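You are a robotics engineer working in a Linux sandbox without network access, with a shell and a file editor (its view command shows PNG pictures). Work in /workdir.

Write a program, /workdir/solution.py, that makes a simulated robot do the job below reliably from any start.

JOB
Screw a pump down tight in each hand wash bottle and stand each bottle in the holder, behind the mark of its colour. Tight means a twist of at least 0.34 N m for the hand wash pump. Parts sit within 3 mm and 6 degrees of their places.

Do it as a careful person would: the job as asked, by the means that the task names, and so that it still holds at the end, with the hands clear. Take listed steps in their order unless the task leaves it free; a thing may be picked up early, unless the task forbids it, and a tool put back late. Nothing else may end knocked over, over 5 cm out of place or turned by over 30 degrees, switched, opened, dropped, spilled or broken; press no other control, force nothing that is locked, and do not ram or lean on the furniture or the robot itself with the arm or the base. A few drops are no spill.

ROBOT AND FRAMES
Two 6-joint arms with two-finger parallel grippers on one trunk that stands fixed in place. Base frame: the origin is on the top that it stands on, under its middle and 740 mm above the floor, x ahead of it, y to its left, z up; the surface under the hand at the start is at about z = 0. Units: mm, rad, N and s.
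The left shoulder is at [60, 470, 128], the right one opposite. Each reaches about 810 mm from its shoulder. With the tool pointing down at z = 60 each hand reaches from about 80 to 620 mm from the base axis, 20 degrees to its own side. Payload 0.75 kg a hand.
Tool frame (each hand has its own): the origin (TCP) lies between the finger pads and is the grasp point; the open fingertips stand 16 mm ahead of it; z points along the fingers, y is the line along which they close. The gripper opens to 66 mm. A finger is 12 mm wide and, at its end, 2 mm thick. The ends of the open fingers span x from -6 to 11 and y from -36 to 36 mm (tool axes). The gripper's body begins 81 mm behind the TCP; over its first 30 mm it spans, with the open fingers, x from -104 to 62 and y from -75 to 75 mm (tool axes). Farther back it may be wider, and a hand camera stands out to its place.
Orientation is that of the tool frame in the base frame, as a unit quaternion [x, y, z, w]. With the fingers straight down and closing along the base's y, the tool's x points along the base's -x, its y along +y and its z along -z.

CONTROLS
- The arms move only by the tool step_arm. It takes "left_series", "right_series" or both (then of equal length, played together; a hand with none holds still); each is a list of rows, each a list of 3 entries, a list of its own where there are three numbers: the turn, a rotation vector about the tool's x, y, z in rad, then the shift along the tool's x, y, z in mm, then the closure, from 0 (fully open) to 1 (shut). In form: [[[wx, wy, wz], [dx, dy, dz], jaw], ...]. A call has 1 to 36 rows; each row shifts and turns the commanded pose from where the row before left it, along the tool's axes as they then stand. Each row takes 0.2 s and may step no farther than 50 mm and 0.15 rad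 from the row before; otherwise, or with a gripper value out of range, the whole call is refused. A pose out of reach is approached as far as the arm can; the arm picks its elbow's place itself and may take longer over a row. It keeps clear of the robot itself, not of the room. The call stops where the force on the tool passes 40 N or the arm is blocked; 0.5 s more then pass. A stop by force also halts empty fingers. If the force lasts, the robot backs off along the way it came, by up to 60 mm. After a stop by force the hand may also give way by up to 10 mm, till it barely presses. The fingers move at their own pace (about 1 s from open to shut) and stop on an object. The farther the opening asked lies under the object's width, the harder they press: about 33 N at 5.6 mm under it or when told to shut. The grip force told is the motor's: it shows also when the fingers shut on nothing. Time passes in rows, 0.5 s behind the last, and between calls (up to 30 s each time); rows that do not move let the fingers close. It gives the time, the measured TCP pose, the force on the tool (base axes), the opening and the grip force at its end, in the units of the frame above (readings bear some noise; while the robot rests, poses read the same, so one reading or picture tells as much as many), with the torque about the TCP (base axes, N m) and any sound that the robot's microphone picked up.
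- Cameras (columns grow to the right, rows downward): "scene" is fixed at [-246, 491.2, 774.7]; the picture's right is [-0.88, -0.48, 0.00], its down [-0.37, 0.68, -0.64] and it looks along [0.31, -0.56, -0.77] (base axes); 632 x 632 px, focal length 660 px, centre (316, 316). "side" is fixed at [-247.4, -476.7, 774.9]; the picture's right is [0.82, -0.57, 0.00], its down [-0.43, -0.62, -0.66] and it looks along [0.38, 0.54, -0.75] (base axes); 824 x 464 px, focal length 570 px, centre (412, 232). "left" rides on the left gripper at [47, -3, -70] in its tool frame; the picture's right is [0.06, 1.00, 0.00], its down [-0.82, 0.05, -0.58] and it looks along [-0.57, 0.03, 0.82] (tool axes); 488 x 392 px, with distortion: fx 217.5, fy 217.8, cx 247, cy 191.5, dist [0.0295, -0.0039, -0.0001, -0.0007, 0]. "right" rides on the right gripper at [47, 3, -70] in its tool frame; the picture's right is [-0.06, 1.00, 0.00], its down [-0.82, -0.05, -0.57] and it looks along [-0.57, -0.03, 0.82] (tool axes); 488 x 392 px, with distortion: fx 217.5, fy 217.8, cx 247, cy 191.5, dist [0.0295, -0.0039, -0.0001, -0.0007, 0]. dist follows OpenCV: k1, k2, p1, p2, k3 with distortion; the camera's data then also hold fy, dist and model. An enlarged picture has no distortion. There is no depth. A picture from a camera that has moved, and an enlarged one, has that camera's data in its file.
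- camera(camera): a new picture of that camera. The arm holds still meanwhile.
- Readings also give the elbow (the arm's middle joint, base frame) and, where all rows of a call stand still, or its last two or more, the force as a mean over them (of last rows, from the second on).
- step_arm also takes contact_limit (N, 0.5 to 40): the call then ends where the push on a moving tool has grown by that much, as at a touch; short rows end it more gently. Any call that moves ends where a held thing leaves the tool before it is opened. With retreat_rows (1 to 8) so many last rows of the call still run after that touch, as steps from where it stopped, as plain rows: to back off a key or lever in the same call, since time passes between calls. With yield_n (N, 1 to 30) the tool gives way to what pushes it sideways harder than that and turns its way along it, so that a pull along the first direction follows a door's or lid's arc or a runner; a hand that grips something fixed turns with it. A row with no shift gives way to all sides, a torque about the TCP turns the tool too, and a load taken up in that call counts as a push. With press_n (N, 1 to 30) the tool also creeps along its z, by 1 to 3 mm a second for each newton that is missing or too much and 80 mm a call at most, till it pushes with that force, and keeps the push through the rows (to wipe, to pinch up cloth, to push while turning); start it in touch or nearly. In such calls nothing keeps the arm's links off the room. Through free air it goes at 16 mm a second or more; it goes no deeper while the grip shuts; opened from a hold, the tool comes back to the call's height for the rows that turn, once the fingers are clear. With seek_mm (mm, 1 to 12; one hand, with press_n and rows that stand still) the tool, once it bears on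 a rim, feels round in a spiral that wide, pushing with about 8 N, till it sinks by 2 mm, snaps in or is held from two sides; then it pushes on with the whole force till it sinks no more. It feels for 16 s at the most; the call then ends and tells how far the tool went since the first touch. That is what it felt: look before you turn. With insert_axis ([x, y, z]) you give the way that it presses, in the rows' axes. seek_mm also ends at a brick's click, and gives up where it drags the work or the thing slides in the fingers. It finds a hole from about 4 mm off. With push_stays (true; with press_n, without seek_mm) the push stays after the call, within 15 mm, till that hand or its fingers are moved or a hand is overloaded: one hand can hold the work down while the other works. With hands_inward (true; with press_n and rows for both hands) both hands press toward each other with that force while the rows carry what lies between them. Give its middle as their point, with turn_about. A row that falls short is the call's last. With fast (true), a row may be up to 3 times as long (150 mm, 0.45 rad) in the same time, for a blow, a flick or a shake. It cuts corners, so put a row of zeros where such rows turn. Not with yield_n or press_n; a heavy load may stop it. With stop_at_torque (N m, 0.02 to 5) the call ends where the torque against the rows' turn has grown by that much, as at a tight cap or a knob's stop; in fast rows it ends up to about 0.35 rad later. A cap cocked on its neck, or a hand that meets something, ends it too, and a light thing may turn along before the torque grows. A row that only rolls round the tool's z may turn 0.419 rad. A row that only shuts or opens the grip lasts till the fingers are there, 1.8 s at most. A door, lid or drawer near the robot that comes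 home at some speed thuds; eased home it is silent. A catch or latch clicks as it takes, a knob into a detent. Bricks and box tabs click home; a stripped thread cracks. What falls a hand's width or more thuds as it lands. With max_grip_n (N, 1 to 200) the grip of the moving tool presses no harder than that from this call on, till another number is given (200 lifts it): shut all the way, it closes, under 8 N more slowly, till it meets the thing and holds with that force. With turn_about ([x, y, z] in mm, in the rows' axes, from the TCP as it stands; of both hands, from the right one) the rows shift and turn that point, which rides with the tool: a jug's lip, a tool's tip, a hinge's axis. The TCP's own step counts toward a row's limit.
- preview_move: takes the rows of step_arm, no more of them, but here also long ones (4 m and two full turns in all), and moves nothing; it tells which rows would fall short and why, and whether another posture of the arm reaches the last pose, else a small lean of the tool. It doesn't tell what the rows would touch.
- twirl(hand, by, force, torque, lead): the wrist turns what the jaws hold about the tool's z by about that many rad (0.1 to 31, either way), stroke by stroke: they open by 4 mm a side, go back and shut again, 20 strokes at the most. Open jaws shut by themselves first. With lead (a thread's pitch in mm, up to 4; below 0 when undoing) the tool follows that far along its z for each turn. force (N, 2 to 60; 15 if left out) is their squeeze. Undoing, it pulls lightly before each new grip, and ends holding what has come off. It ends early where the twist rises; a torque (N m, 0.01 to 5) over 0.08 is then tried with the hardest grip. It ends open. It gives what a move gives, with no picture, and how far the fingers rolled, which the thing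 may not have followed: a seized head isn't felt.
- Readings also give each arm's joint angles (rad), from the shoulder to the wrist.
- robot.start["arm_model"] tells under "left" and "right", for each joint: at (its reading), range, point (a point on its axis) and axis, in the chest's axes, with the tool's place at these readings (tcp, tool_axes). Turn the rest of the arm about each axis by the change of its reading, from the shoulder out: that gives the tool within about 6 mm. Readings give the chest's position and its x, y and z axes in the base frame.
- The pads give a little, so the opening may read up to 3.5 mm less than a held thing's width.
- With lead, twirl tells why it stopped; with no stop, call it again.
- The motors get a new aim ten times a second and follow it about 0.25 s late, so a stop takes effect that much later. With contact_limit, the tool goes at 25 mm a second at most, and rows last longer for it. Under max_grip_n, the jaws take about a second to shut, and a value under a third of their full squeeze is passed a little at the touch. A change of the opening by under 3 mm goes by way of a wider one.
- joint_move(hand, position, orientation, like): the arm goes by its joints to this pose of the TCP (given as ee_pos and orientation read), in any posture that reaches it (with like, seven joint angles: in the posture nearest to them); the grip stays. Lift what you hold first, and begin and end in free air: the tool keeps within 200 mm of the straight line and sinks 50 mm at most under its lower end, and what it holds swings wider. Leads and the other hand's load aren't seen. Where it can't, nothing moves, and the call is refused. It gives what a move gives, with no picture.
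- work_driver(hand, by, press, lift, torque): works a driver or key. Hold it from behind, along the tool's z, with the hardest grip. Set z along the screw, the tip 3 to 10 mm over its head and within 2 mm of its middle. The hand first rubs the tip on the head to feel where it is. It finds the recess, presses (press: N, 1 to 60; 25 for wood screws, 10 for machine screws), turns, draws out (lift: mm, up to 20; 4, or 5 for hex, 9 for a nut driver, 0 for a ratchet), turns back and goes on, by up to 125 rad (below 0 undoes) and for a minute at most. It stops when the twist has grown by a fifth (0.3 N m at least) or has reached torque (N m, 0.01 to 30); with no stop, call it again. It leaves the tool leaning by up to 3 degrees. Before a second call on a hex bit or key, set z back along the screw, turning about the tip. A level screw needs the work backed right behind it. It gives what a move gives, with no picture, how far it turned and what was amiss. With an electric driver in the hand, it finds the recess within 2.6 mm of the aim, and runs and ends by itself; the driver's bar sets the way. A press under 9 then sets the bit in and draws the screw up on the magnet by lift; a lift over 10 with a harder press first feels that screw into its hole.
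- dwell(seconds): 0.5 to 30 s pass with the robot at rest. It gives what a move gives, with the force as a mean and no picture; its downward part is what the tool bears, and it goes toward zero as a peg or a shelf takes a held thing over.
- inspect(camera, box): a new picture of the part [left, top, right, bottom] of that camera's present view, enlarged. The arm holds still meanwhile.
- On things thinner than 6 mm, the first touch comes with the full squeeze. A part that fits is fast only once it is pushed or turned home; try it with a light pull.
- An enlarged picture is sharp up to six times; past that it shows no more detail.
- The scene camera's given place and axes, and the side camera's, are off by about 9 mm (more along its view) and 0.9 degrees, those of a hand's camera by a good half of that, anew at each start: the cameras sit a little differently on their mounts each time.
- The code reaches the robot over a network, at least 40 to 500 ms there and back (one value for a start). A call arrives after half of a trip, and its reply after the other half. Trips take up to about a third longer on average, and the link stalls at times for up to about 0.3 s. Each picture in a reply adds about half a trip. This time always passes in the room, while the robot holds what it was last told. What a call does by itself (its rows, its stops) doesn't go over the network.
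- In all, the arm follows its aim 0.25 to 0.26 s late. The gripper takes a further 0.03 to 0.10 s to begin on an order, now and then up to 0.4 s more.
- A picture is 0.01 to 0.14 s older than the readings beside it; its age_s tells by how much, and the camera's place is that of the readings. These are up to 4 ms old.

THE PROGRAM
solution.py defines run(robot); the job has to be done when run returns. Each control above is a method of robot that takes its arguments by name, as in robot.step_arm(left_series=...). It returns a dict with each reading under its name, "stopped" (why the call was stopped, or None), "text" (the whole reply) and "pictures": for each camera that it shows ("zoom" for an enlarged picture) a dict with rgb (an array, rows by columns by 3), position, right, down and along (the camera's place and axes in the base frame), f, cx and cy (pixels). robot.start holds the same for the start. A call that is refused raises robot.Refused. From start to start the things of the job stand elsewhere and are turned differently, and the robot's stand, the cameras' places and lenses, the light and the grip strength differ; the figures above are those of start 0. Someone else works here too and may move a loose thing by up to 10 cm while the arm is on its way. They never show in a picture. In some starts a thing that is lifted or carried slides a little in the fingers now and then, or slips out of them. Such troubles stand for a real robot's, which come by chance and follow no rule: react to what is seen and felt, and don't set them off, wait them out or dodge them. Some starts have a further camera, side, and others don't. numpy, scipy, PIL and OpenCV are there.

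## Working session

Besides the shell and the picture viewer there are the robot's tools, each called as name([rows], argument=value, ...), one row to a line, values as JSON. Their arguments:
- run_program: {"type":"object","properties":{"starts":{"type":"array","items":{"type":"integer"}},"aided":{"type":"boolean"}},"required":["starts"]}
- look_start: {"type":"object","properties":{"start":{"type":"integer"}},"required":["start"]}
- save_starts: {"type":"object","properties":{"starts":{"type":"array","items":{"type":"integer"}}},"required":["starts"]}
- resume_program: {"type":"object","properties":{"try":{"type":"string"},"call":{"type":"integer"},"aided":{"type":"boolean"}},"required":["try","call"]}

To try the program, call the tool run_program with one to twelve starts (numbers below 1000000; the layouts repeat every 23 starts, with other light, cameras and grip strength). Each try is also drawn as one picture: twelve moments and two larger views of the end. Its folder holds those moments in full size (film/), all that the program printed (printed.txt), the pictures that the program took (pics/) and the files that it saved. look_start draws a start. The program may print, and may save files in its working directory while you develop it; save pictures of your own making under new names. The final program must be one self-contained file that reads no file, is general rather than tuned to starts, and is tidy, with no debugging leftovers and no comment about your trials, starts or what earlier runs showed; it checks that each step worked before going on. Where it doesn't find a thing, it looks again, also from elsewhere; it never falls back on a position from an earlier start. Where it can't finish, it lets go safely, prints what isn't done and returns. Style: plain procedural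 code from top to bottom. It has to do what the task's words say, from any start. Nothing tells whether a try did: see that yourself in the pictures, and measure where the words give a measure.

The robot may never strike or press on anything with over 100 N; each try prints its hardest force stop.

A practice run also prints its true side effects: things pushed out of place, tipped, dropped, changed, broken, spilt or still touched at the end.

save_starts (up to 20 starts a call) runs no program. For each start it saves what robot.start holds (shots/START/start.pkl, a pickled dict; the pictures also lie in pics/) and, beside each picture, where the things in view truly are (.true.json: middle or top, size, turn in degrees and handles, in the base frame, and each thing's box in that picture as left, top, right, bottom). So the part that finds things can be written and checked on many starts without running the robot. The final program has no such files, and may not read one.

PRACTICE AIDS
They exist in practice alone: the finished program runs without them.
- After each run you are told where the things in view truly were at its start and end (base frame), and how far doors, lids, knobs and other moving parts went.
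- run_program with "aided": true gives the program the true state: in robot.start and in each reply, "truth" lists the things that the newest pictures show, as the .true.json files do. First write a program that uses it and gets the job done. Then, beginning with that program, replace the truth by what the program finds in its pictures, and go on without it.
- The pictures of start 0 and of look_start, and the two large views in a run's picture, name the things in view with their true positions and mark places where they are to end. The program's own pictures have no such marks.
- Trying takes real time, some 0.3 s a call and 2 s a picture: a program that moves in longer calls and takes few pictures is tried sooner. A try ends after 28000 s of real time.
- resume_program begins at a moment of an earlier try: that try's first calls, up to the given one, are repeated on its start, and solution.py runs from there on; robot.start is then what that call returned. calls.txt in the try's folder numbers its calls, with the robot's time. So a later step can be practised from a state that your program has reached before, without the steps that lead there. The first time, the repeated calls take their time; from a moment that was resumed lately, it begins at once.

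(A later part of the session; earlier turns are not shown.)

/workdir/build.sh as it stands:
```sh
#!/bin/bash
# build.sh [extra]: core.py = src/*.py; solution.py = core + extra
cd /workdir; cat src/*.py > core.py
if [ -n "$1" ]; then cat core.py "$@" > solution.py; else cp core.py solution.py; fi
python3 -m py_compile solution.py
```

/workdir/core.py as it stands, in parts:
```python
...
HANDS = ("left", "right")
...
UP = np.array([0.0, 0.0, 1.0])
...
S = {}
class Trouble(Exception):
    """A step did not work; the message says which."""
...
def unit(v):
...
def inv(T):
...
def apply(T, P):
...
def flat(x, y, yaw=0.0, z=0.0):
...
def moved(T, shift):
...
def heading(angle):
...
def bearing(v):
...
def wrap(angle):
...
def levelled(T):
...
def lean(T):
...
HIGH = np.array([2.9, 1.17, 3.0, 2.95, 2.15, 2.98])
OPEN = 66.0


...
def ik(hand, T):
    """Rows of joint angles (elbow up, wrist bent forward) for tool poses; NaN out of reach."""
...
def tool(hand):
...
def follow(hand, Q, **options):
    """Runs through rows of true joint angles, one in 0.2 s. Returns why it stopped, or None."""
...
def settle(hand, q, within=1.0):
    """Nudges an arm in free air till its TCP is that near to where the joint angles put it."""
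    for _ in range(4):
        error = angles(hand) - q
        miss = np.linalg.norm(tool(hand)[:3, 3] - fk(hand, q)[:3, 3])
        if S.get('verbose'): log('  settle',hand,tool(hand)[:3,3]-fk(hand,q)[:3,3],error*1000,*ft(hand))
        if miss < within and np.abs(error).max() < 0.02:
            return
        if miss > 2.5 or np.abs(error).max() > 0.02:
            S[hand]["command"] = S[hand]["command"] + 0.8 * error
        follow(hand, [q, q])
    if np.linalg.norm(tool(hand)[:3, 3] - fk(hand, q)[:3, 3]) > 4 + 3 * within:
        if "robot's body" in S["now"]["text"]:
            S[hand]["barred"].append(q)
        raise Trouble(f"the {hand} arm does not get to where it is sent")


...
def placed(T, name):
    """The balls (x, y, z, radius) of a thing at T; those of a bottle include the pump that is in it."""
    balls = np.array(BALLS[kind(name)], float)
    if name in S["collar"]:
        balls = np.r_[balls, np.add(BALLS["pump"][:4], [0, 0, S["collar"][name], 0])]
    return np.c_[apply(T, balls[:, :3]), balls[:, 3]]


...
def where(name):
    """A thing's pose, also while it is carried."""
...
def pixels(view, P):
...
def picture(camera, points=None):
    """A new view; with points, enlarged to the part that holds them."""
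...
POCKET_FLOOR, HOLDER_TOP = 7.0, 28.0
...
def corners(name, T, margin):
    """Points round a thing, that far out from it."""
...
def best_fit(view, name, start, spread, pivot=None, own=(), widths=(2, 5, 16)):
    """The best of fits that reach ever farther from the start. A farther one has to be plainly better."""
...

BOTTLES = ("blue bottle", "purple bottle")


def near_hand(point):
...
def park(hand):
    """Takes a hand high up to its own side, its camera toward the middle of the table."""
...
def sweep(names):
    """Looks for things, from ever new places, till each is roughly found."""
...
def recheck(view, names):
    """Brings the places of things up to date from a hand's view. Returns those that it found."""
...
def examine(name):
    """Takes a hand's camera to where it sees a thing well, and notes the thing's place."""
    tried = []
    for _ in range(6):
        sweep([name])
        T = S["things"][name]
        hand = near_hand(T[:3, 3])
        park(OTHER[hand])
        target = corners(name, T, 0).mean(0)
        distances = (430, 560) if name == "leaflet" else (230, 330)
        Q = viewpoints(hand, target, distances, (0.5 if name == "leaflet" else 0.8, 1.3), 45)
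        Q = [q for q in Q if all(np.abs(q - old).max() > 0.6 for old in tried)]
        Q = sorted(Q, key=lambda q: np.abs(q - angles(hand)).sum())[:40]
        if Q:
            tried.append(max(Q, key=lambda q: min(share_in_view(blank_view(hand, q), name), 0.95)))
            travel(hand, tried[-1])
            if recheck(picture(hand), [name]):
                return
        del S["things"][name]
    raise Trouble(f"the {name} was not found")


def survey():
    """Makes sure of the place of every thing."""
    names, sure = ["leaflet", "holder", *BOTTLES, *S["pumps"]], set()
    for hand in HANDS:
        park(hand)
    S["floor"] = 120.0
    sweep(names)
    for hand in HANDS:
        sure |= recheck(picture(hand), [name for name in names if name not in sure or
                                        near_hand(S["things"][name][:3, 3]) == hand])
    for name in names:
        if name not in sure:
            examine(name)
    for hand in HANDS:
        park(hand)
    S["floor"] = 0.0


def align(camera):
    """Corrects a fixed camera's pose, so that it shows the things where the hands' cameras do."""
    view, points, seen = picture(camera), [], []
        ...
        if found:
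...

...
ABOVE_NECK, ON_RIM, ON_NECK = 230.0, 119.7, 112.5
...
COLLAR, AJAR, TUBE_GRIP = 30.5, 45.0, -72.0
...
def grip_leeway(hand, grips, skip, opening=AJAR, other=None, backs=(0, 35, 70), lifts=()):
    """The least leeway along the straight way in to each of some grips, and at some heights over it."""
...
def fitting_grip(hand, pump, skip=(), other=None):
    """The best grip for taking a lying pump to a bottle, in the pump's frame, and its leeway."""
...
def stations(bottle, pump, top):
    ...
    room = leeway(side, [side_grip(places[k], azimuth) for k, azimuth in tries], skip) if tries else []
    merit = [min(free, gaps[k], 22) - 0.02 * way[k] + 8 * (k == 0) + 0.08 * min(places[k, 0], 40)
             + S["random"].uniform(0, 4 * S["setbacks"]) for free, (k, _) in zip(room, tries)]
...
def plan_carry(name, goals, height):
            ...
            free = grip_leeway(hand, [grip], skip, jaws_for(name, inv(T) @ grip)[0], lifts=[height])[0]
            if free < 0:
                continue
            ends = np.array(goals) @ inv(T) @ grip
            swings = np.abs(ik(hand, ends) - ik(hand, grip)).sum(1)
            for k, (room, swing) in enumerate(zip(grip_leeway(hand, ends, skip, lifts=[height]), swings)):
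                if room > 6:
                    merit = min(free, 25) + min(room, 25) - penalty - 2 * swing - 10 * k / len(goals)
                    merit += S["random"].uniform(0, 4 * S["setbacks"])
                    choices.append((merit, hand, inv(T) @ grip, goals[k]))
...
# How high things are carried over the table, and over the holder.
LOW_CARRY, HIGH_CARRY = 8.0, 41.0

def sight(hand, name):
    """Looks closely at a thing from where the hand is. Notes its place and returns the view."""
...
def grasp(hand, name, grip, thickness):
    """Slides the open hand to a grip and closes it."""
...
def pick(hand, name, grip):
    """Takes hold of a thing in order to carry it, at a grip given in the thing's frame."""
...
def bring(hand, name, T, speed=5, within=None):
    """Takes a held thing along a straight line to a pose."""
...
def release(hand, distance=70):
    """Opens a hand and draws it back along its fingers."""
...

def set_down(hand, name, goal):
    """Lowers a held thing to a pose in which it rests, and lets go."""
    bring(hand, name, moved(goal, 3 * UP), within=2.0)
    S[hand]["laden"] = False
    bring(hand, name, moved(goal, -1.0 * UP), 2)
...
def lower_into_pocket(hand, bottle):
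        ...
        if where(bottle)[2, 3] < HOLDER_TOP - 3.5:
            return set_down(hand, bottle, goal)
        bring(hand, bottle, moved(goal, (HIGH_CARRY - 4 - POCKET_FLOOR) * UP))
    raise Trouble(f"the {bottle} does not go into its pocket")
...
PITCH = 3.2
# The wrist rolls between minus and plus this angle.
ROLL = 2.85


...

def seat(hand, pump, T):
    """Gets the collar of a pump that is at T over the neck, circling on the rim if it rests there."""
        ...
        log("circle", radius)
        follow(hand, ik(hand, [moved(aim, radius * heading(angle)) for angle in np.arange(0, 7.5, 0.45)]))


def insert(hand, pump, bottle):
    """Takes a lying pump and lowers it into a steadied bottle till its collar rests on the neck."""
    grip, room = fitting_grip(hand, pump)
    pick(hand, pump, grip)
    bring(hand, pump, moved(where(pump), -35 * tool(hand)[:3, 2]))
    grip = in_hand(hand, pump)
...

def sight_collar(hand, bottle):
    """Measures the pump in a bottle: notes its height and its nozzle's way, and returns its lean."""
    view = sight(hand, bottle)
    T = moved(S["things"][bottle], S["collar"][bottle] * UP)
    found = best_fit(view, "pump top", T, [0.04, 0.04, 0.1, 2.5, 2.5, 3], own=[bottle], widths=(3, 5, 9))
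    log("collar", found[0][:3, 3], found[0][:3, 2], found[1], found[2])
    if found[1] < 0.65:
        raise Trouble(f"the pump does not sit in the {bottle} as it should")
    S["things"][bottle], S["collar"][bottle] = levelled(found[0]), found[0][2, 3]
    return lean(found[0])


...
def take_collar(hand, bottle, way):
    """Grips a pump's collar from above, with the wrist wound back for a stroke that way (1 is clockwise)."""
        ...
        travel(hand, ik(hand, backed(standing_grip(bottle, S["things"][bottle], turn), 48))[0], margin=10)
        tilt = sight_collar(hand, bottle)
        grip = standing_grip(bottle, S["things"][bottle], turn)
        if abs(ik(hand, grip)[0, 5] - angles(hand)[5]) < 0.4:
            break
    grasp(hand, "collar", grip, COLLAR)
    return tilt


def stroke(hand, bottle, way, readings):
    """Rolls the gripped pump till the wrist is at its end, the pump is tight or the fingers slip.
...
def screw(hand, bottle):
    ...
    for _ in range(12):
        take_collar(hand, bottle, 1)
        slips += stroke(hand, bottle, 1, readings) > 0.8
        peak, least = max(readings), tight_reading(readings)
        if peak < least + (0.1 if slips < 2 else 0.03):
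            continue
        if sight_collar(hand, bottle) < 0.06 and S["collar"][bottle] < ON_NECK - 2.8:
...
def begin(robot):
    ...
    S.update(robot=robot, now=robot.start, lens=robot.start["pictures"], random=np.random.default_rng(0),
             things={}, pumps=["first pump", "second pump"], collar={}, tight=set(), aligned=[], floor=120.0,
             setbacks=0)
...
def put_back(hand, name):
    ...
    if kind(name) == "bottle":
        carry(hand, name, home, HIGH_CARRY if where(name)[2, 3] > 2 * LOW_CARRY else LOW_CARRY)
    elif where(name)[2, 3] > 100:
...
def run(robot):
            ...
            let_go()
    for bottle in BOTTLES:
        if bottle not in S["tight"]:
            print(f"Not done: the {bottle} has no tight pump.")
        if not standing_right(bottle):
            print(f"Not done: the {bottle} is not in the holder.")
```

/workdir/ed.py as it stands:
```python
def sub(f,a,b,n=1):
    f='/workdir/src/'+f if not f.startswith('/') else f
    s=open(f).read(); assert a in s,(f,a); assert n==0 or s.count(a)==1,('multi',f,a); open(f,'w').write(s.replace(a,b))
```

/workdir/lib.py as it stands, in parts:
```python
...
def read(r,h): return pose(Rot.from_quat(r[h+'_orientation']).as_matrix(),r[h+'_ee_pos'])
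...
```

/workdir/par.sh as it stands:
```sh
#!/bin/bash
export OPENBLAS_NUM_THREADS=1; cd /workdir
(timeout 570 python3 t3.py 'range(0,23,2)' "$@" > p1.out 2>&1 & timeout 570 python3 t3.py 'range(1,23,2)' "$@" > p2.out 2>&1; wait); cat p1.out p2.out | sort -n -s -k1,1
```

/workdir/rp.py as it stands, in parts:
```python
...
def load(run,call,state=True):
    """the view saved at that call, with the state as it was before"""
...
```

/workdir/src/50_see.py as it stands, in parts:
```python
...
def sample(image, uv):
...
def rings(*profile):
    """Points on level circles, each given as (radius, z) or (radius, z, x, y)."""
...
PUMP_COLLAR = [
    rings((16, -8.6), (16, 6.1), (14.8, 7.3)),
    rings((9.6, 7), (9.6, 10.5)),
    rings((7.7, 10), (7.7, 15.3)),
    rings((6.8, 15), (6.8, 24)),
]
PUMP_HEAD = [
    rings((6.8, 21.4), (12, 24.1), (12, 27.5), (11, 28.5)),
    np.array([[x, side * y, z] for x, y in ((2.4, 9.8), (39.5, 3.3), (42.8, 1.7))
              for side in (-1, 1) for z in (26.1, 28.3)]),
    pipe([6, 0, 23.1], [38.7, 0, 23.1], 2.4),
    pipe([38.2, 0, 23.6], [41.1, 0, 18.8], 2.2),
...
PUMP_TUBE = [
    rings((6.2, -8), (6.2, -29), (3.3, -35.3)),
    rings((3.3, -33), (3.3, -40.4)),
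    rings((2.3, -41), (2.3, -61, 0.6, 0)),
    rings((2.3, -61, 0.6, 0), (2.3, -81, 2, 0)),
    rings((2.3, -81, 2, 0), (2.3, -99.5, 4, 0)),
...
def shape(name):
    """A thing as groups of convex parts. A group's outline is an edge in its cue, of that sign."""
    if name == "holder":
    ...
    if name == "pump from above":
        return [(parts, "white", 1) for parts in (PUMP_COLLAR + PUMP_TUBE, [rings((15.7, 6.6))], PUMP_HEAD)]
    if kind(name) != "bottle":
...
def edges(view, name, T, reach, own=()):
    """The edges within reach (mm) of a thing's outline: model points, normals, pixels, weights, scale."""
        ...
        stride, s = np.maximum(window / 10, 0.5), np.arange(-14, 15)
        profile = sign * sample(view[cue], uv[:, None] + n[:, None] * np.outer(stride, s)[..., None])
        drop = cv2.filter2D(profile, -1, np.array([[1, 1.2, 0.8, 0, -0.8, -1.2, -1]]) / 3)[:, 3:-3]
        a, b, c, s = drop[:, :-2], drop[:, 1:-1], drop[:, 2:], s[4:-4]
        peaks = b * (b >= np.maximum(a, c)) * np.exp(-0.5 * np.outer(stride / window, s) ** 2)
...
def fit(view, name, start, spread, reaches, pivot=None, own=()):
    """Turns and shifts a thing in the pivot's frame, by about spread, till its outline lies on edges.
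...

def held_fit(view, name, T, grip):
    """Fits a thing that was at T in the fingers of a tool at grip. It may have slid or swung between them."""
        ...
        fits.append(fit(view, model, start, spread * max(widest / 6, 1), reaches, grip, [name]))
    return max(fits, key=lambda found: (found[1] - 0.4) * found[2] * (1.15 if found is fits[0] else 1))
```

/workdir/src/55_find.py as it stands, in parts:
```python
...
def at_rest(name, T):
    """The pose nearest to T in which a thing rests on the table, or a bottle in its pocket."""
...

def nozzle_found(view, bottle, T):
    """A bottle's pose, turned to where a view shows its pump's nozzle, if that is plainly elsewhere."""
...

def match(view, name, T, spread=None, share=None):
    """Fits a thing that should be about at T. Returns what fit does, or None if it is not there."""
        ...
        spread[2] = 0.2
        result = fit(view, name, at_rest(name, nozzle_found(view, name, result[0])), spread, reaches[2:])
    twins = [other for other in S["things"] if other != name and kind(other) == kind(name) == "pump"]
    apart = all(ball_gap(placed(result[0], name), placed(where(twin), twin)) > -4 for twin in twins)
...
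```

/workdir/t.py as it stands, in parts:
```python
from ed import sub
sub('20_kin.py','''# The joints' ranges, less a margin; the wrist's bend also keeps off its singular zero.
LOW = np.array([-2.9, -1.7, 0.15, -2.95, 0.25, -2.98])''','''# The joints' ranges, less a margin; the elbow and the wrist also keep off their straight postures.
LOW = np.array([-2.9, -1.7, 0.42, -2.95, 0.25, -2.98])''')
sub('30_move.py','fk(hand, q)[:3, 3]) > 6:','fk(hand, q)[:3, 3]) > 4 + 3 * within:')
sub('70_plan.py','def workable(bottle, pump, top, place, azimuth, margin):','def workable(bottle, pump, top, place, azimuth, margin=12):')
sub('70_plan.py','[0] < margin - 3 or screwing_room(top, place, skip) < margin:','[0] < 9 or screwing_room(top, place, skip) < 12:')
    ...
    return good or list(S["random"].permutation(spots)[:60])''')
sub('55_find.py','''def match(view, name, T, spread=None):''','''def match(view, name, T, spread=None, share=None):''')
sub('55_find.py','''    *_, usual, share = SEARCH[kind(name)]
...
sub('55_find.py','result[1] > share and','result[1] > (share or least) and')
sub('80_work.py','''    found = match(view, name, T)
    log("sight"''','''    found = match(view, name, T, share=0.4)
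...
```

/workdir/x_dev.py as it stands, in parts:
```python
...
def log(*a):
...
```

```bash
cd /workdir && python3 - <<'E'
from ed import sub
# edges of either sign
sub('50_see.py','''"""A thing as groups of convex parts. A group's outline is an edge in its cue, of that sign."""''',
 '''"""A thing as groups of convex parts. A group's outline is an edge in its cue, of that sign (0: of either)."""''')
sub('50_see.py','''        return [(parts, "white", 1) for parts in (PUMP_COLLAR + PUMP_TUBE, [rings((15.7, 6.6))], PUMP_HEAD)]''',
'''        return [(PUMP_COLLAR + PUMP_TUBE, "white", 0), ([rings((15.7, 6.6))], "white", 1), (PUMP_HEAD, "white", 1)]''')
sub('50_see.py','''        profile = sign * sample(view[cue], uv[:, None] + n[:, None] * np.outer(stride, s)[..., None])
        drop = cv2.filter2D(profile, -1, np.array([[1, 1.2, 0.8, 0, -0.8, -1.2, -1]]) / 3)[:, 3:-3]
''','''        profile = sample(view[cue], uv[:, None] + n[:, None] * np.outer(stride, s)[..., None])
        drop = cv2.filter2D(profile, -1, np.array([[1, 1.2, 0.8, 0, -0.8, -1.2, -1]]) / 3)[:, 3:-3]
        drop = sign * drop if sign else np.maximum(drop, -0.6 * drop)
''')
sub('50_see.py','''    return max(fits, key=lambda found: (found[1] - 0.4) * found[2] * (1.15 if found is fits[0] else 1))
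''','''    return likeliest(fits)
''')
sub('50_see.py','''def held_fit(''','''def likeliest(fits):
    """The fit with the most of its outline found. The first is the expected one: others have to be plainly better."""
    return max(fits, key=lambda found: (found[1] - 0.4) * found[2] * (1.15 if found is fits[0] else 1))


def held_fit(''')
# nozzle
s=open('src/55_find.py').read()
a=s.index('def nozzle_found'); b=s.index('def match(')
s=s[:a]+'''def nozzle_turns(view, bottle, T, height):
    """The three poses of a bottle at T in which a view shows most of the nozzle of a pump that high."""
    poses = [T @ flat(0, 0, turn) for turn in np.arange(63) * 2 * np.pi / 63]
    found = [edges(view, "pump top", moved(turned, height * UP), 2.5, [bottle]) for turned in poses]
    scores = np.array([E[E[:, 0] > 17, 7].sum() for E in found])
    scores *= (scores >= np.roll(scores, 1)) & (scores >= np.roll(scores, -1))
    return [poses[k] for k in np.argsort(scores)[::-1][:3]]


'''+s[b:]
open('src/55_find.py','w').write(s)
sub('55_find.py','''        result = fit(view, name, at_rest(name, nozzle_found(view, name, result[0])), spread, reaches[2:])
''','''        starts = [result[0]] + (nozzle_turns(view, name, result[0], S["collar"][name]) if result[1] < 0.9 else [])
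        result = likeliest([fit(view, name, at_rest(name, start), spread, reaches[2:]) for start in starts])
''')
E
./build.sh x_dev.py; cat > a.py <<'E'
from rp import *
rnd=np.random.default_rng(0); N=0; bad=0; t0=time.time()
for d in sorted(glob.glob('runs/025_*'))[int(sys.argv[1])::2]:
    for l in open(d+'/log.txt'):
        m=re.search(r'#(\d+) +(sight|refind) (left|right) (\w+ bottle) \(',l)
        if not m: continue
        c=int(m.group(1)); n=m.group(4)
        if not os.path.exists(d+'/v%d.pkl'%c): continue
        st=pickle.load(open(d+'/v%d.pkl'%c,'rb'))
        if n not in st['state']['collar'] or rnd.random()<.5: continue
        v=load(os.path.basename(d),c); T=S['things'][n]
        a=match(v,n,T,share=.3); b=match(v,n,T@flat(0,0,rnd.uniform(.4,5.9)),share=.3); N+=1
        y=lambda r: r and '%.0f° %.2f %d'%(np.degrees(wrap(bearing(r[0][:3,0])-bearing(T[:3,0]))),r[1],r[2])
        if not a or not b or abs(wrap(bearing(a[0][:3,0])-bearing(b[0][:3,0])))>.1 or abs(wrap(bearing(a[0][:3,0])-bearing(T[:3,0])))>.2: print(d[5:],c,m.group(2),n,y(a),'|',y(b),flush=True)
print(N,time.time()-t0)
E
export OPENBLAS_NUM_THREADS=1; (timeout 560 python3 a.py 0 >p1.out & timeout 560 python3 a.py 1 >p2.out; wait); cat p1.out p2.out
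```

```text
025_start11 479 refind purple bottle -6° 0.70 165 | 168° 0.68 187
025_start13 385 sight blue bottle -21° 0.87 153 | -21° 0.87 153
025_start13 422 refind blue bottle 1° 0.78 230 | 11° 0.79 225
025_start13 450 refind blue bottle -0° 0.78 230 | -9° 0.74 226
025_start15 371 refind blue bottle -1° 0.76 292 | 175° 0.73 299
025_start15 380 refind blue bottle -40° 0.75 299 | 159° 0.73 296
025_start15 417 refind purple bottle -1° 0.75 235 | -155° 0.78 218
025_start15 425 refind blue bottle -40° 0.76 297 | -42° 0.78 294
025_start15 428 refind blue bottle -1° 0.80 289 | -166° 0.75 295
025_start15 428 refind purple bottle -1° 0.78 234 | -154° 0.78 219
025_start15 436 refind blue bottle -39° 0.77 295 | -42° 0.78 294
025_start15 439 refind blue bottle -1° 0.78 290 | 72° 0.81 248
025_start15 447 refind blue bottle -39° 0.76 296 | -41° 0.76 296
025_start15 464 refind blue bottle -1° 0.78 290 | 11° 0.78 285
025_start15 473 refind blue bottle -31° 0.77 293 | 133° 0.73 297
025_start15 473 refind purple bottle -0° 0.76 235 | -152° 0.79 219
025_start15 478 sight blue bottle 1° 0.95 176 | -106° 0.84 190
025_start15 481 sight blue bottle -69° 0.97 208 | -69° 0.97 208
025_start15 486 refind blue bottle -53° 0.76 292 | -65° 0.76 295
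025_start15 490 refind blue bottle -1° 0.76 291 | -164° 0.72 294
025_start19 478 refind purple bottle 0° 0.71 215 | 164° 0.61 245
025_start22 251 refind blue bottle -2° 0.77 275 | -85° 0.82 233
115 153.01555347442627
025_start12 399 refind blue bottle -1° 0.81 235 | -175° 0.81 215
025_start14 298 refind blue bottle -1° 0.75 282 | -8° 0.75 283
025_start14 446 sight blue bottle -0° 0.87 168 | 95° 0.73 183
025_start14 483 refind blue bottle -21° 0.77 235 | -21° 0.77 235
025_start18 281 sight purple bottle -145° 0.45 137 | -46° 0.46 154
025_start18 415 sight blue bottle 44° 0.94 142 | 44° 0.94 142
025_start18 433 sight blue bottle 28° 0.91 144 | 28° 0.91 144
025_start18 455 sight purple bottle -6° 0.55 162 | -48° 0.50 162
025_start18 461 refind blue bottle -1° 0.86 284 | 5° 0.87 283
025_start18 461 refind purple bottle 81° 0.56 206 | -40° 0.54 232
025_start18 469 sight purple bottle -163° 0.54 204 | -163° 0.53 205
025_start18 471 sight purple bottle -74° 0.63 194 | -74° 0.63 194
025_start18 569 refind purple bottle 28° 0.55 231 | -176° 0.55 208
025_start18 576 sight purple bottle -5° 0.50 198 | 131° 0.55 189
025_start4 385 refind blue bottle -0° 0.88 235 | 101° 0.80 285
025_start9 272 refind blue bottle -2° 0.86 285 | 4° 0.85 290
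025_start9 392 refind blue bottle -1° 0.84 284 | 5° 0.84 291
025_start9 435 refind purple bottle 1° 0.82 241 | 49° 0.79 218
85 113.69436454772949
```

```bash
cd /workdir && python3 pv.py 025_start15 380 418 420 478 481 484
```

```text
(no output)
```

View /workdir/v/p.png

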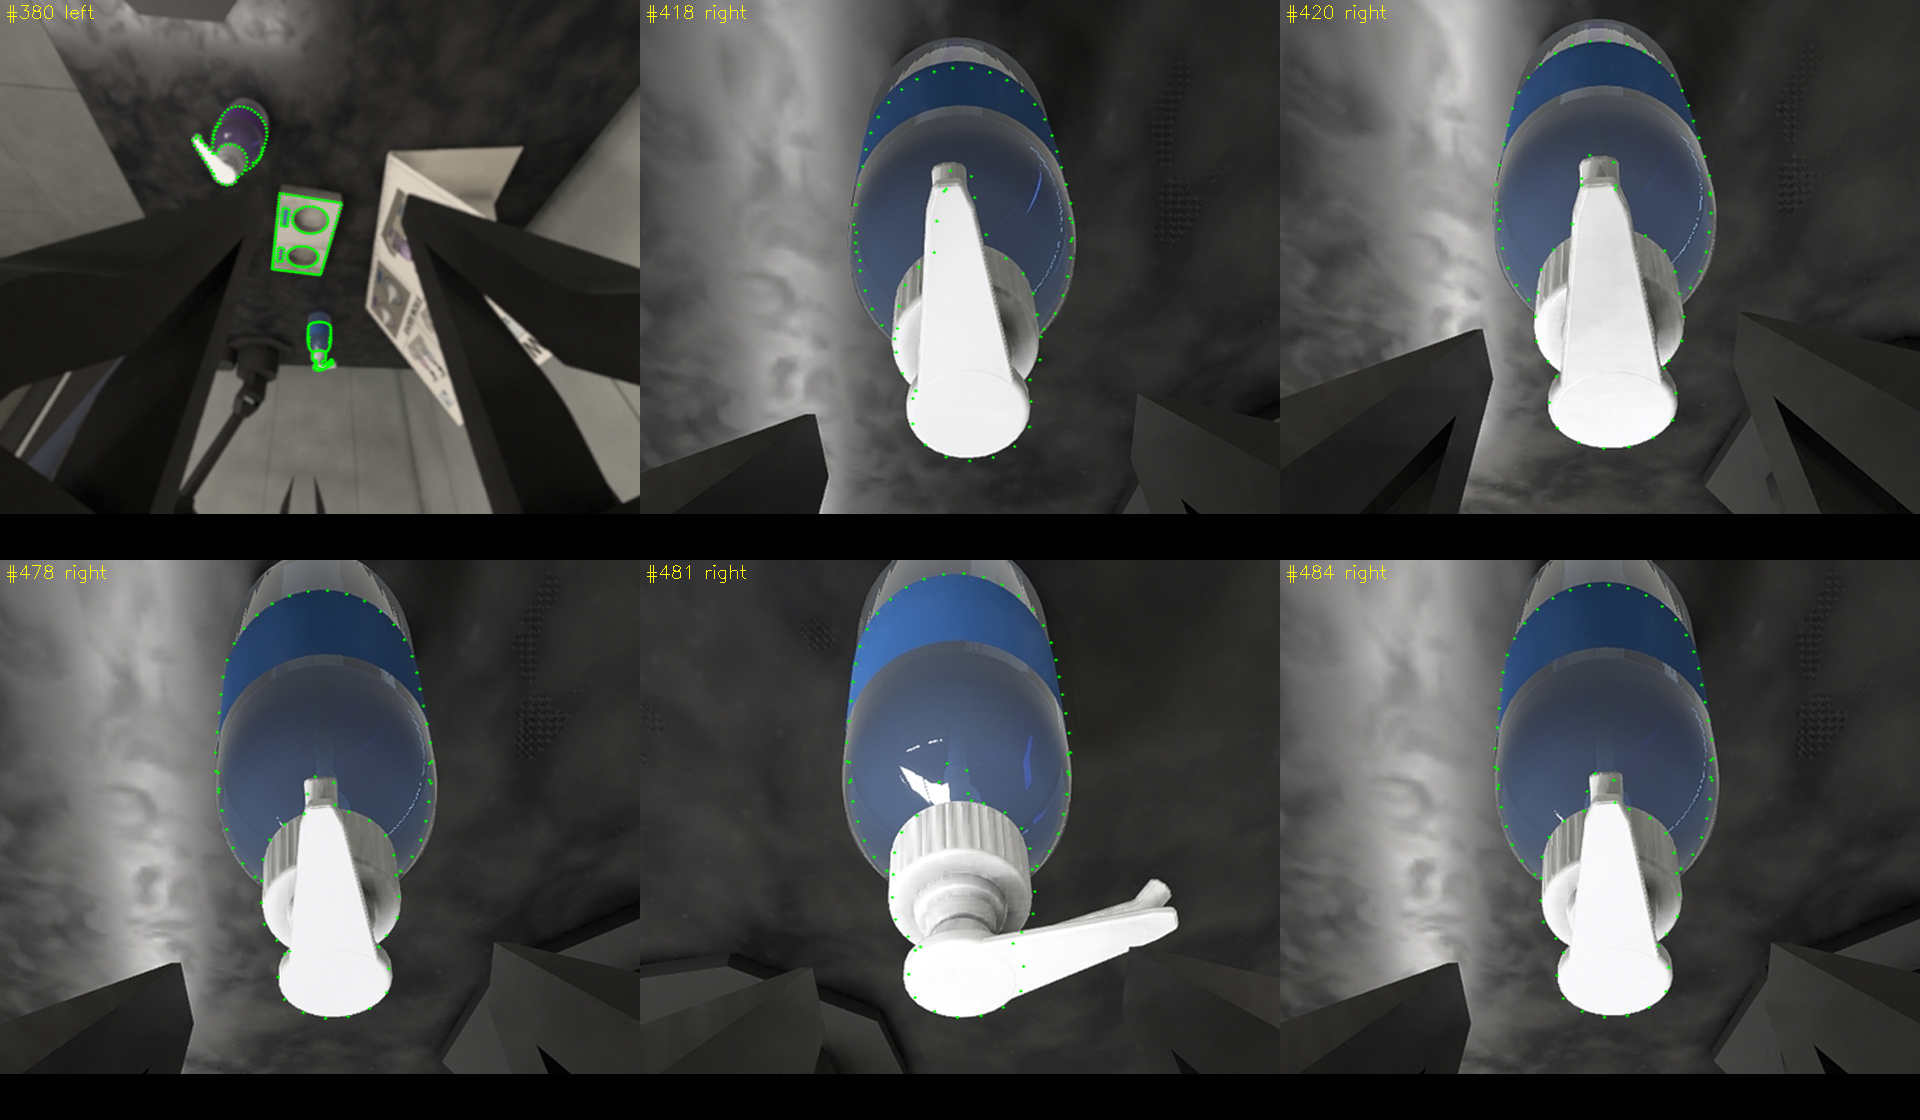

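```bash
cd /workdir && python3 - <<'E'
s=open('src/55_find.py').read()
a=s.index('def nozzle_turns'); b=s.index('def match(')
s=s[:a]+'''def nozzle_turns(view, T, height):
    """The three poses of a bottle at T in which a view best shows the bright nozzle of a pump that high."""
    poses = [T @ flat(0, 0, turn) for turn in np.arange(63) * 2 * np.pi / 63]
    scores = []
    for turned in poses:
        P = apply(turned, [[x, 0, height + 27] for x in range(22, 42, 3)])
        across = 10 * unit(np.cross(turned[:3, 0], P[0] - view["eye"][:3, 3]))
        on, *beside = sample(view["white"], pixels(view, np.array([P, P + across, P - across])))
        scores.append(np.mean(on - np.max(beside, 0)) + 0.5 * on.min())
    scores = np.where((scores >= np.roll(scores, 1)) & (scores >= np.roll(scores, -1)), scores, -np.inf)
    return [poses[k] for k in np.argsort(scores)[::-1][:3]]


'''+s[b:]
s=s.replace('''[result[0]] + (nozzle_turns(view, name, result[0], S["collar"][name]) if result[1] < 0.9 else [])''','''[result[0], *nozzle_turns(view, result[0], S["collar"][name])]''')
open('src/55_find.py','w').write(s)
E
./build.sh x_dev.py; sed -i "s/'%.0f° %.2f %d'%(np/'%.0f° %.2f %d'%(np/; s/print(d\[5:\],c,m.group(2),n,y(a),'|',y(b),flush=True)/print(d[5:],c,m.group(2),v['camera'],n,y(a),'|',y(b),'| top',[int(np.degrees(wrap(bearing(x[:3,0])-bearing(T[:3,0])))) for x in nozzle_turns(v,a[0] if a else T,S['collar'][n])],flush=True)/" a.py
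export OPENBLAS_NUM_THREADS=1; (timeout 560 python3 a.py 0 >p1.out & timeout 560 python3 a.py 1 >p2.out; wait); cat p1.out p2.out
```

```text
025_start11 479 refind right purple bottle -6° 0.70 165 | 167° 0.70 185 | top [165, -40, -143]
025_start13 385 sight right blue bottle -21° 0.87 153 | -21° 0.87 153 | top [-20, 24, 133]
025_start13 450 refind left blue bottle -0° 0.78 230 | -9° 0.74 226 | top [0, -177, 102]
025_start15 371 refind left blue bottle -1° 0.76 292 | 175° 0.73 299 | top [4, 84, -104]
025_start15 380 refind left blue bottle -26° 0.74 287 | 159° 0.73 296 | top [-31, 48, -139]
025_start15 417 refind left purple bottle -1° 0.75 235 | -155° 0.78 218 | top [-1, -166, 38]
025_start15 425 refind left blue bottle -31° 0.76 292 | -29° 0.78 287 | top [-25, 48, -134]
025_start15 428 refind left blue bottle -1° 0.80 289 | -166° 0.75 295 | top [4, 84, -104]
025_start15 428 refind left purple bottle -1° 0.78 234 | -154° 0.78 219 | top [0, -166, 45]
025_start15 436 refind left blue bottle -26° 0.78 287 | -33° 0.78 290 | top [-26, 48, -134]
025_start15 439 refind left blue bottle -1° 0.78 290 | 72° 0.81 248 | top [5, 85, -103]
025_start15 447 refind left blue bottle -26° 0.80 286 | -28° 0.77 288 | top [-25, 48, -140]
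025_start15 473 refind left blue bottle -31° 0.77 293 | 133° 0.73 297 | top [-31, 48, -139]
025_start15 481 sight right blue bottle -69° 0.97 208 | -69° 0.97 208 | top [-69, 5, 22]
025_start15 486 refind left blue bottle -53° 0.76 292 | -56° 0.75 291 | top [-53, 26, -161]
025_start15 490 refind left blue bottle -1° 0.76 291 | -164° 0.72 294 | top [4, 84, -103]
025_start22 251 refind left blue bottle -2° 0.77 275 | -85° 0.82 233 | top [15, -110, -81]
025_start6 372 refind left blue bottle 0° 0.84 284 | 6° 0.83 283 | top [11, 68, -114]
115 82.15880489349365
025_start12 399 refind left blue bottle -1° 0.81 235 | -175° 0.81 215 | top [0, -149, 56]
025_start14 298 refind left blue bottle -1° 0.75 282 | 89° 0.77 228 | top [16, 85, 102]
025_start14 483 refind left blue bottle -21° 0.77 235 | -21° 0.77 235 | top [-21, 173, -129]
025_start18 281 sight left purple bottle 135° 0.46 155 | 135° 0.47 155 | top [15, 129, 118]
025_start18 415 sight right blue bottle 44° 0.94 142 | 44° 0.94 142 | top [44, -58, -132]
025_start18 433 sight right blue bottle 28° 0.91 144 | 28° 0.90 144 | top [28, -143, -51]
025_start18 448 sight right purple bottle 3° 0.53 212 | 145° 0.55 179 | top [-88, 140, 88]
025_start18 450 sight right purple bottle 8° 0.65 212 | 86° 0.61 197 | top [167, 19, 87]
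025_start18 455 sight left purple bottle -6° 0.55 162 | -165° 0.53 150 | top [-177, -149, -166]
025_start18 461 refind left purple bottle 81° 0.56 206 | -40° 0.54 232 | top [144, 81, -67]
025_start18 469 sight right purple bottle -163° 0.53 203 | -138° 0.56 180 | top [-174, -134, -106]
025_start18 471 sight right purple bottle -73° 0.61 197 | -74° 0.63 194 | top [-73, 86, 23]
025_start18 569 refind left purple bottle -147° 0.55 214 | -176° 0.55 208 | top [150, -147, 1]
025_start4 385 refind right blue bottle -0° 0.88 235 | 101° 0.80 285 | top [-5, -62, 125]
025_start4 414 refind left purple bottle 1° 0.75 176 | -174° 0.75 154 | top [0, 172, 46]
025_start9 272 refind left blue bottle -2° 0.86 285 | -22° 0.82 268 | top [-1, 141, -138]
85 61.93484306335449
```

```bash
cd /workdir && python3 - <<'E'
s=open('src/55_find.py').read()
a=s.index('def nozzle_turns'); b=s.index('def match(')
s=s[:a]+'''def nozzle_found(view, T, height):
    """A bottle's pose, turned to where a view shows the bright nozzle of a pump that high, if plainly elsewhere."""
    poses, scores = [T @ flat(0, 0, turn) for turn in np.arange(-1, 62) * 0.1], []
    for turned in poses:
        P = apply(turned, [[x, 0, height + 27] for x in range(22, 42, 3)])
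        across = 10 * unit(np.cross(turned[:3, 0], P[0] - view["eye"][:3, 3]))
        on, *beside = sample(view["white"], pixels(view, np.array([P, P + across, P - across])))
        scores.append(np.mean(on - np.max(beside, 0)) + 0.5 * on.min())
    return T if max(scores[:3]) > 0.7 * max(scores) else poses[np.argmax(scores)]


'''+s[b:]
a=s.index('        starts = [result[0], *nozzle'); b=s.index('    twins = ')
s=s[:a]+'''        result = fit(view, name, at_rest(name, nozzle_found(view, result[0], S["collar"][name])), spread, reaches[2:])
'''+s[b:]
open('src/55_find.py','w').write(s)
from ed import sub
sub('50_see.py','''def likeliest(fits):
    """The fit with the most of its outline found. The first is the expected one: others have to be plainly better."""
    return max(fits, key=lambda found: (found[1] - 0.4) * found[2] * (1.15 if found is fits[0] else 1))


''','')
sub('50_see.py','''    return likeliest(fits)
''','''    return max(fits, key=lambda found: (found[1] - 0.4) * found[2] * (1.15 if found is fits[0] else 1))
''')
sub('/workdir/a.py',""",'| top',[int(np.degrees(wrap(bearing(x[:3,0])-bearing(T[:3,0])))) for x in nozzle_turns(v,a[0] if a else T,S['collar'][n])]""","")
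sub('/workdir/a.py'," or rnd.random()<.5","")
E
./build.sh x_dev.py
export OPENBLAS_NUM_THREADS=1; (timeout 560 python3 a.py 0 >p1.out & timeout 560 python3 a.py 1 >p2.out; wait); cat p1.out p2.out | grep -v start18
```

```text
025_start11 409 refind left blue bottle 1° 0.86 277 | 147° 0.81 248
025_start11 479 refind right purple bottle 167° 0.69 186 | 167° 0.69 186
025_start13 385 sight right blue bottle -21° 0.87 153 | -21° 0.87 153
025_start15 371 refind left blue bottle -1° 0.76 292 | 90° 0.78 249
025_start15 380 refind left blue bottle -30° 0.76 289 | -34° 0.75 292
025_start15 425 refind left blue bottle -31° 0.77 291 | -38° 0.78 290
025_start15 436 refind left blue bottle -30° 0.78 292 | -33° 0.78 289
025_start15 439 refind left blue bottle -1° 0.78 290 | 6° 0.78 288
025_start15 447 refind left blue bottle -30° 0.77 289 | -31° 0.76 292
025_start15 448 refind right blue bottle 13° 0.84 240 | 13° 0.83 240
025_start15 460 refind left blue bottle -30° 0.76 289 | -34° 0.76 289
025_start15 461 refind right blue bottle 12° 0.86 239 | 12° 0.86 238
025_start15 473 refind left blue bottle -30° 0.78 289 | -37° 0.77 291
025_start15 481 sight right blue bottle -69° 0.97 208 | -69° 0.97 208
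025_start15 486 refind left blue bottle -53° 0.76 292 | -59° 0.76 291
025_start22 251 refind left blue bottle -2° 0.77 275 | 20° 0.75 271
025_start6 372 refind left blue bottle 0° 0.84 284 | 7° 0.83 280
025_start6 417 sight left purple bottle 0° 0.96 178 | 16° 0.87 184
025_start6 443 refind left blue bottle 0° 0.81 237 | -156° 0.79 220
192 61.61281418800354
025_start14 298 refind left blue bottle -1° 0.75 282 | 12° 0.72 280
025_start14 451 refind right blue bottle -28° 0.81 228 | -24° 0.82 231
025_start14 483 refind left blue bottle -21° 0.78 234 | -21° 0.77 235
025_start14 484 refind right purple bottle 0° 0.85 215 | -7° 0.84 215
025_start9 435 refind right purple bottle 1° 0.82 241 | -6° 0.74 245
143 46.98135542869568
```

```bash
cd /workdir && python3 - <<'E'
from ed import sub
sub('55_find.py','''    if name in S["collar"]:
        spread[2] = 0.2''','''    if name in S["collar"] and view["f"] > np.linalg.norm((view["eye"] - T)[:3, 3]):
        spread[2] = 0.2''')
# settle stops
sub('30_move.py','''        follow(hand, [q, q])
    if np''','''        if follow(hand, [q, q]):
            raise Trouble(f"the {hand} arm was stopped near where it is sent")
    if np''')
# roll margin
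sub('80_work.py','''# The wrist rolls between minus and plus this angle.
ROLL = 2.85
''','')
sub('20_kin.py','''OPEN = 66.0
''','''# The wrist's roll is planned between minus and plus this angle.
ROLL = 2.85
OPEN = 66.0
''')
sub('70_plan.py','''            if free < 0:
                continue
            ends = np.array(goals) @ inv(T) @ grip
            swings = np.abs(ik(hand, ends) - ik(hand, grip)).sum(1)
            for k, (room, swing) in enumerate(zip(grip_leeway(hand, ends, skip, lifts=[height]), swings)):
                if room > 6:
                    merit = min(free, 25) + min(room, 25) - penalty - 2 * swing - 10 * k / len(goals)
''','''            first = ik(hand, grip)[0]
            if free < 0 or abs(first[5]) > ROLL:
                continue
            ends = np.array(goals) @ inv(T) @ grip
            for k, (room, last) in enumerate(zip(grip_leeway(hand, ends, skip, lifts=[height]), ik(hand, ends))):
                if room > 6 and abs(last[5]) < ROLL:
                    merit = min(free, 25) + min(room, 25) - penalty - 2 * np.abs(last - first).sum() - 10 * k / len(goals)
''')
sub('70_plan.py','''- 0.02 * way[k] + 8 * (k == 0) + 0.08''','''- 0.02 * way[k] + (8 if pump else 100) * (k == 0) + 0.08''')
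sub('80_work.py','LOW_CARRY, HIGH_CARRY = 8.0, 41.0','LOW_CARRY, HIGH_CARRY = 18.0, 41.0')
sub('80_work.py','''def set_down(hand, name, goal):
    """Lowers a held thing to a pose in which it rests, and lets go."""
    bring(hand, name, moved(goal, 3 * UP), within=2.0)
''','''def set_down(hand, name, goal, within=2.0):
    """Lowers a held thing to a pose in which it rests, and lets go."""
    bring(hand, name, moved(goal, 3 * UP), within=within)
''')
sub('80_work.py','''            return set_down(hand, bottle, goal)
''','''            return set_down(hand, bottle, moved(levelled(where(bottle)), POCKET_FLOOR * UP), None)
''')
sub('90_main.py','''HIGH_CARRY if where(name)[2, 3] > 2 * LOW_CARRY else LOW_CARRY)''','''HIGH_CARRY if where(name)[2, 3] > LOW_CARRY + 5 or name in S["tight"] else LOW_CARRY)''')
# circling shared
sub('80_work.py','''def seat(hand, pump, T):''','''def circle(hand, T, radius):
    """Takes the tool once round a pose, level, at that distance."""
    follow(hand, ik(hand, [moved(T, radius * heading(angle)) for angle in np.arange(0, 7.5, 0.45)]))


def seat(hand, pump, T):''')
sub('80_work.py','''        follow(hand, ik(hand, [moved(aim, radius * heading(angle)) for angle in np.arange(0, 7.5, 0.45)]))
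''','''        circle(hand, aim, radius)
''')
sub('80_work.py','''        take_collar(hand, bottle, 1)
        slips''','''        take_collar(hand, bottle, 1)
        if S["collar"][bottle] > ON_RIM - 2.5:
            ease_off_rim(hand)
            continue
        slips''')
sub('80_work.py','''def stroke(hand''','''def ease_off_rim(hand):
    """Circles a gripped collar that rests on the neck's rim, so that it drops over the neck."""
    aim = moved(tool(hand), -3.5 * UP)
    for radius in (1.5, 2.5, 3.5, 4.5):
        circle(hand, aim, radius)
    release(hand, 48)


def stroke(hand''')
sub('80_work.py','''        tilt = sight_collar(hand, bottle)
        grip''','''        sight_collar(hand, bottle)
        grip''')
sub('80_work.py','''    grasp(hand, "collar", grip, COLLAR)
    return tilt
''','''    grasp(hand, "collar", grip, COLLAR)
''')
sub('80_work.py','''    grip, room = fitting_grip(hand, pump)
    pick(hand, pump, grip)
''','''    pick(hand, pump, fitting_grip(hand, pump)[0])
''')
sub('80_work.py','''    view = sight(hand, bottle)
    T = moved(S["things"][bottle], S["collar"][bottle] * UP)
    found = best_fit(view, "pump top", T, [0.04, 0.04, 0.1, 2.5, 2.5, 3], own=[bottle], widths=(3, 5, 9))
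    log("collar", found[0][:3, 3], found[0][:3, 2], found[1], found[2])
    if found[1] < 0.65:
        raise Trouble(f"the pump does not sit in the {bottle} as it should")
    S["things"][bottle], S["collar"][bottle] = levelled(found[0]), found[0][2, 3]
    return lean(found[0])
''','''    T = note_collar(sight(hand, bottle), bottle, S["collar"][bottle])
    if T is None:
        raise Trouble(f"the pump does not sit in the {bottle} as it should")
    return lean(T)
''')
s=open('src/65_look.py').read()
a=s.index('def survey'); b=s.index('def align')
s=s[:a]+'''def note_collar(view, bottle, height):
    """Notes the height and the nozzle's way of the pump in a bottle. Returns its pose, or None if none shows."""
    T = moved(nozzle_found(view, S["things"][bottle], height), height * UP)
    T, share, *_ = best_fit(view, "pump top", T, [0.04, 0.04, 0.1, 2.5, 2.5, 3], own=[bottle])
    log("collar", T[:3, 3], T[:3, 2], share, _[0])
    if share < 0.65 or abs(T[2, 3] - ON_NECK) > 14:
        return None
    S["things"][bottle], S["collar"][bottle] = levelled(T), T[2, 3]
    return T


def confirm(names):
    """Makes sure of the places of things."""
    sweep(names)
    sure = set()
    for hand in HANDS if names else ():
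        sure |= recheck(picture(hand), [name for name in names if name not in sure or
                                        near_hand(S["things"][name][:3, 3]) == hand])
    for name in names:
        if name not in sure:
            examine(name)


def take_stock():
    """Makes sure which bottles have a pump in them, and so how many pumps lie about."""
    for bottle in set(BOTTLES) - S["tight"]:
        S["collar"].pop(bottle, None)
        hand = examine(bottle)
        note_collar(picture(hand, corners(bottle, S["things"][bottle], 45)), bottle, ON_NECK + 3)
        park(hand)
    loose = PUMPS[len(S["collar"]):]
    if len(loose) != len(S["pumps"]):
        S["things"] = {name: T for name, T in S["things"].items() if name not in PUMPS}
        S["pumps"] = list(loose)


def survey():
    """Makes sure of the place of every thing."""
    for hand in HANDS:
        park(hand)
    S["floor"] = 120.0
    confirm(["leaflet", "holder", *BOTTLES])
    if S["setbacks"]:
        take_stock()
    confirm(S["pumps"])
    for hand in HANDS:
        park(hand)
    S["floor"] = 0.0


'''+s[b:]
s=s.replace('''BOTTLES = ("blue bottle", "purple bottle")
''','''BOTTLES = ("blue bottle", "purple bottle")
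PUMPS = ("first pump", "second pump")
''')
s=s.replace('''and notes the thing's place."""
    tried''','''and notes the thing's place. Returns that hand."""
    tried''').replace('''            if recheck(picture(hand), [name]):
                return
''','''            if recheck(picture(hand), [name]):
                return hand
''')
open('src/65_look.py','w').write(s)
sub('90_main.py','''pumps=["first pump", "second pump"]''','pumps=list(PUMPS)')
E
./build.sh x_dev.py; grep -n "ON_NECK *=\|ON_NECK =" core.py
```

```text
1199:ABOVE_NECK, ON_RIM, ON_NECK = 230.0, 119.7, 112.5
```

```bash
cd /workdir && python3 - <<'E'
from ed import sub
sub('65_look.py','''    for bottle in set(BOTTLES) - S["tight"]:
        S["collar"].pop(bottle, None)
        hand = examine(bottle)
        note_collar(picture(hand, corners(bottle, S["things"][bottle], 45)), bottle, ON_NECK + 3)
        park(hand)
''','''    for bottle in BOTTLES:
        if bottle not in S["tight"]:
            S["collar"].pop(bottle, None)
            hand = examine(bottle)
            note_collar(picture(hand, corners(bottle, S["things"][bottle], 45)), bottle, ON_NECK + 3)
            park(hand)
''')
sub('65_look.py','''    confirm(["leaflet", "holder", *BOTTLES])
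    if S["setbacks"]:
        take_stock()
    confirm(S["pumps"])
''','''    confirm(["leaflet", "holder"])
    if S["setbacks"]:
        take_stock()
    confirm([*BOTTLES, *S["pumps"]])
''')
sub('65_look.py',"    for hand in HANDS if names else ():\n        sure","    for hand in HANDS:\n        sure")
E
./build.sh x_dev.py; ./par.sh 1 | cut -c1-260
```

```text
0 ST(265,-240) | blue r h18 (265,-240) | second pump l h18 (40,255) [z0 g25] | ST(130,180) | purple l h18 (130,180) | blue r h41 (187,12) | purple l h41 (210,-81) jump 0.14 sim 565s cpu 20s
1 first pump r h18 (190,-255) [z-1 g30] | ST(190,-135) | blue r h18 (190,-135) | second pump l h18 (10,285) [z0 g25] | ST(40,180) | purple l h18 (40,180) | blue r h41 (226,42) | purple l h41 (220,137) jump 0.13 sim 568s cpu 27s
2 ST(55,-135) | blue r h18 (55,-135) | [m16] | second pump l h18 (325,285) [z-1 g35] | ST(40,240) | purple l h18 (40,240) | blue r h41 (185,94) | purple l h41 (193,-1) jump 0.14 sim 532s cpu 19s
3 first pump r h18 (250,-315) [z0 g29] | ST(205,-195) | blue r h18 (205,-195) | second pump l h18 (220,255) [z0 g48] | ST(40,210) | purple l h18 (40,210) | blue r h41 (207,88) | purple l h41 (217,-7) jump 0.14 sim 589s cpu 27s
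4 ST(143,-130) | second pump l h18 (-5,210) [z-72 g19] | ST(250,210) | purple l h18 (250,210) | blue r h41 (143,128) | purple l h41 (159,34) jump 0.14 sim 507s cpu 14s
5 first pump r h18 (250,-270) [z0 g32] | ST(40,-255) | blue r h18 (40,-255) | ST(130,150) | purple l h18 (130,150) | blue r h41 (213,-90) | purple l h41 (139,-31) jump 0.14 sim 542s cpu 22s
6 first pump r h18 (190,-300) [z-74 g27] | ST(-5,-240) | blue r h18 (-5,-240) | ST(190,165) | purple l h18 (190,165) | blue r h41 (178,-20) | purple l h41 (160,-114) jump 0.13 sim 506s cpu 17s
7 first pump r h18 (310,-150) [z0 g56] | ST(100,-60) | blue l h18 (100,-60) | second pump l h18 (250,360) [z-2 g23] | ST(70,165) | purple l h18 (70,165) | blue l h41 (224,193) | purple l h41 (228,98) jump 0.14 sim 575s cpu 25s
8 first pump r h18 (205,-315) [z0 g26] | ST(40,-240) | blue r h18 (40,-240) | second pump l h18 (265,300) [z0 g26] | ST(100,165) | purple l h18 (100,165) | blue r h41 (187,-10) | purple l h41 (192,-105) jump 0.13 sim 569s cpu 25s
9 ST(-20,-240) | blue r h18 (-20,-240) | second pump l h18 (235,285) [z0 g29] | ST(67,181) | blue r h41 (133,8) | purple l h41 (173,-79) jump 0.13 sim 499s cpu 19s
10 first pump r h18 (280,-300) [z-2 g25] | ST(160,-225) | blue r h18 (160,-225) | second pump l h18 (205,315) [z0 g27] | ST(40,240) | purple l h18 (40,240) | blue r h41 (184,71) | VIA purple l h41 (40,90) | purple l h41 (197,-23) jump 0.14 sim 602s cpu 27s
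11 first pump r h18 (190,-300) [z-73 g31] | ST(40,-210) | blue r h18 (40,-210) | second pump l h18 (235,285) [z0 g34] | ST(145,135) | purple l h18 (145,135) | blue r h41 (212,-133) | purple l h41 (187,-42) jump 0.14 sim 547s cpu 23s
12 ST(71,-144) | second pump l h18 (190,285) [z-1 g32] | ST(17,196) | blue l h41 (243,125) | purple l h41 (216,34) jump 0.14 sim 472s cpu 14s
13 ST(220,-165) | blue r h18 (220,-165) | second pump l h18 (280,330) [z0 g25] | ST(70,255) | purple l h18 (70,255) | blue r h41 (198,113) | purple l h41 (216,19) jump 0.13 sim 563s cpu 21s
14 ST(235,-255) | blue r h18 (235,-255) | second pump l h18 (295,270) [z-1 g47] | ST(55,180) | purple l h18 (55,180) | blue r h41 (235,87) | purple l h41 (231,-8) jump 0.14 sim 541s cpu 18s
15 ST(235,-255) | blue r h18 (235,-255) | second pump l h18 (220,345) [z0 g14] | ST(40,240) | purple l h18 (40,240) | blue r h41 (205,112) | purple l h41 (193,18) jump 0.14 sim 528s cpu 19s
16 first pump r h18 (250,-225) [z0 g59] | ST(115,-165) | blue r h18 (115,-165) | ST(55,180) | purple l h18 (55,180) | blue l h41 (249,89) | purple l h41 (239,-6) jump 0.14 sim 544s cpu 18s
17 ST(34,-206) | second pump l h18 (295,315) [z-1 g30] | ST(55,195) | purple l h18 (55,195) | blue r h41 (211,76) | purple l h41 (226,-18) jump 0.14 sim 522s cpu 14s
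18 ST(280,-105) | blue r h18 (280,-105) | second pump l h18 (310,345) [z-74 g19] | ST(220,240) | purple l h18 (220,240) | blue r h41 (162,59) | purple l h41 (164,-36) jump 0.14 sim 513s cpu 17s
19 first pump r h18 (235,-300) [z-2 g25] | ST(100,-225) | blue r h18 (100,-225) | second pump l h18 (25,270) [z0 g13] | ST(130,255) | purple l h18 (130,255) | VIA blue r h41 (130,-120) | blue r h41 (206,63) | purple l h41 (194,-31) jump 0.14 sim 604s cpu 19s
20 ST(115,-150) | blue r h18 (115,-150) | second pump l h18 (265,345) [z-5 g25] | ST(40,225) | purple l h18 (40,225) | blue r h41 (205,114) | purple l h41 (240,26) jump 0.14 sim 495s cpu 13s
21 first pump r h18 (265,-285) [z-0 g28] | ST(40,-195) | blue r h18 (40,-195) | second pump l h18 (205,270) [z0 g33] | ST(55,195) | purple l h18 (55,195) | blue r h41 (210,65) | purple l h41 (222,-29) jump 0.14 sim 604s cpu 24s
22 ST(190,-165) | blue r h18 (190,-165) | second pump l h18 (295,315) [z-2 g32] | ST(40,240) | purple l h18 (40,240) | blue r h41 (202,107) | purple l h41 (181,14) jump 0.13 sim 522s cpu 13s
```

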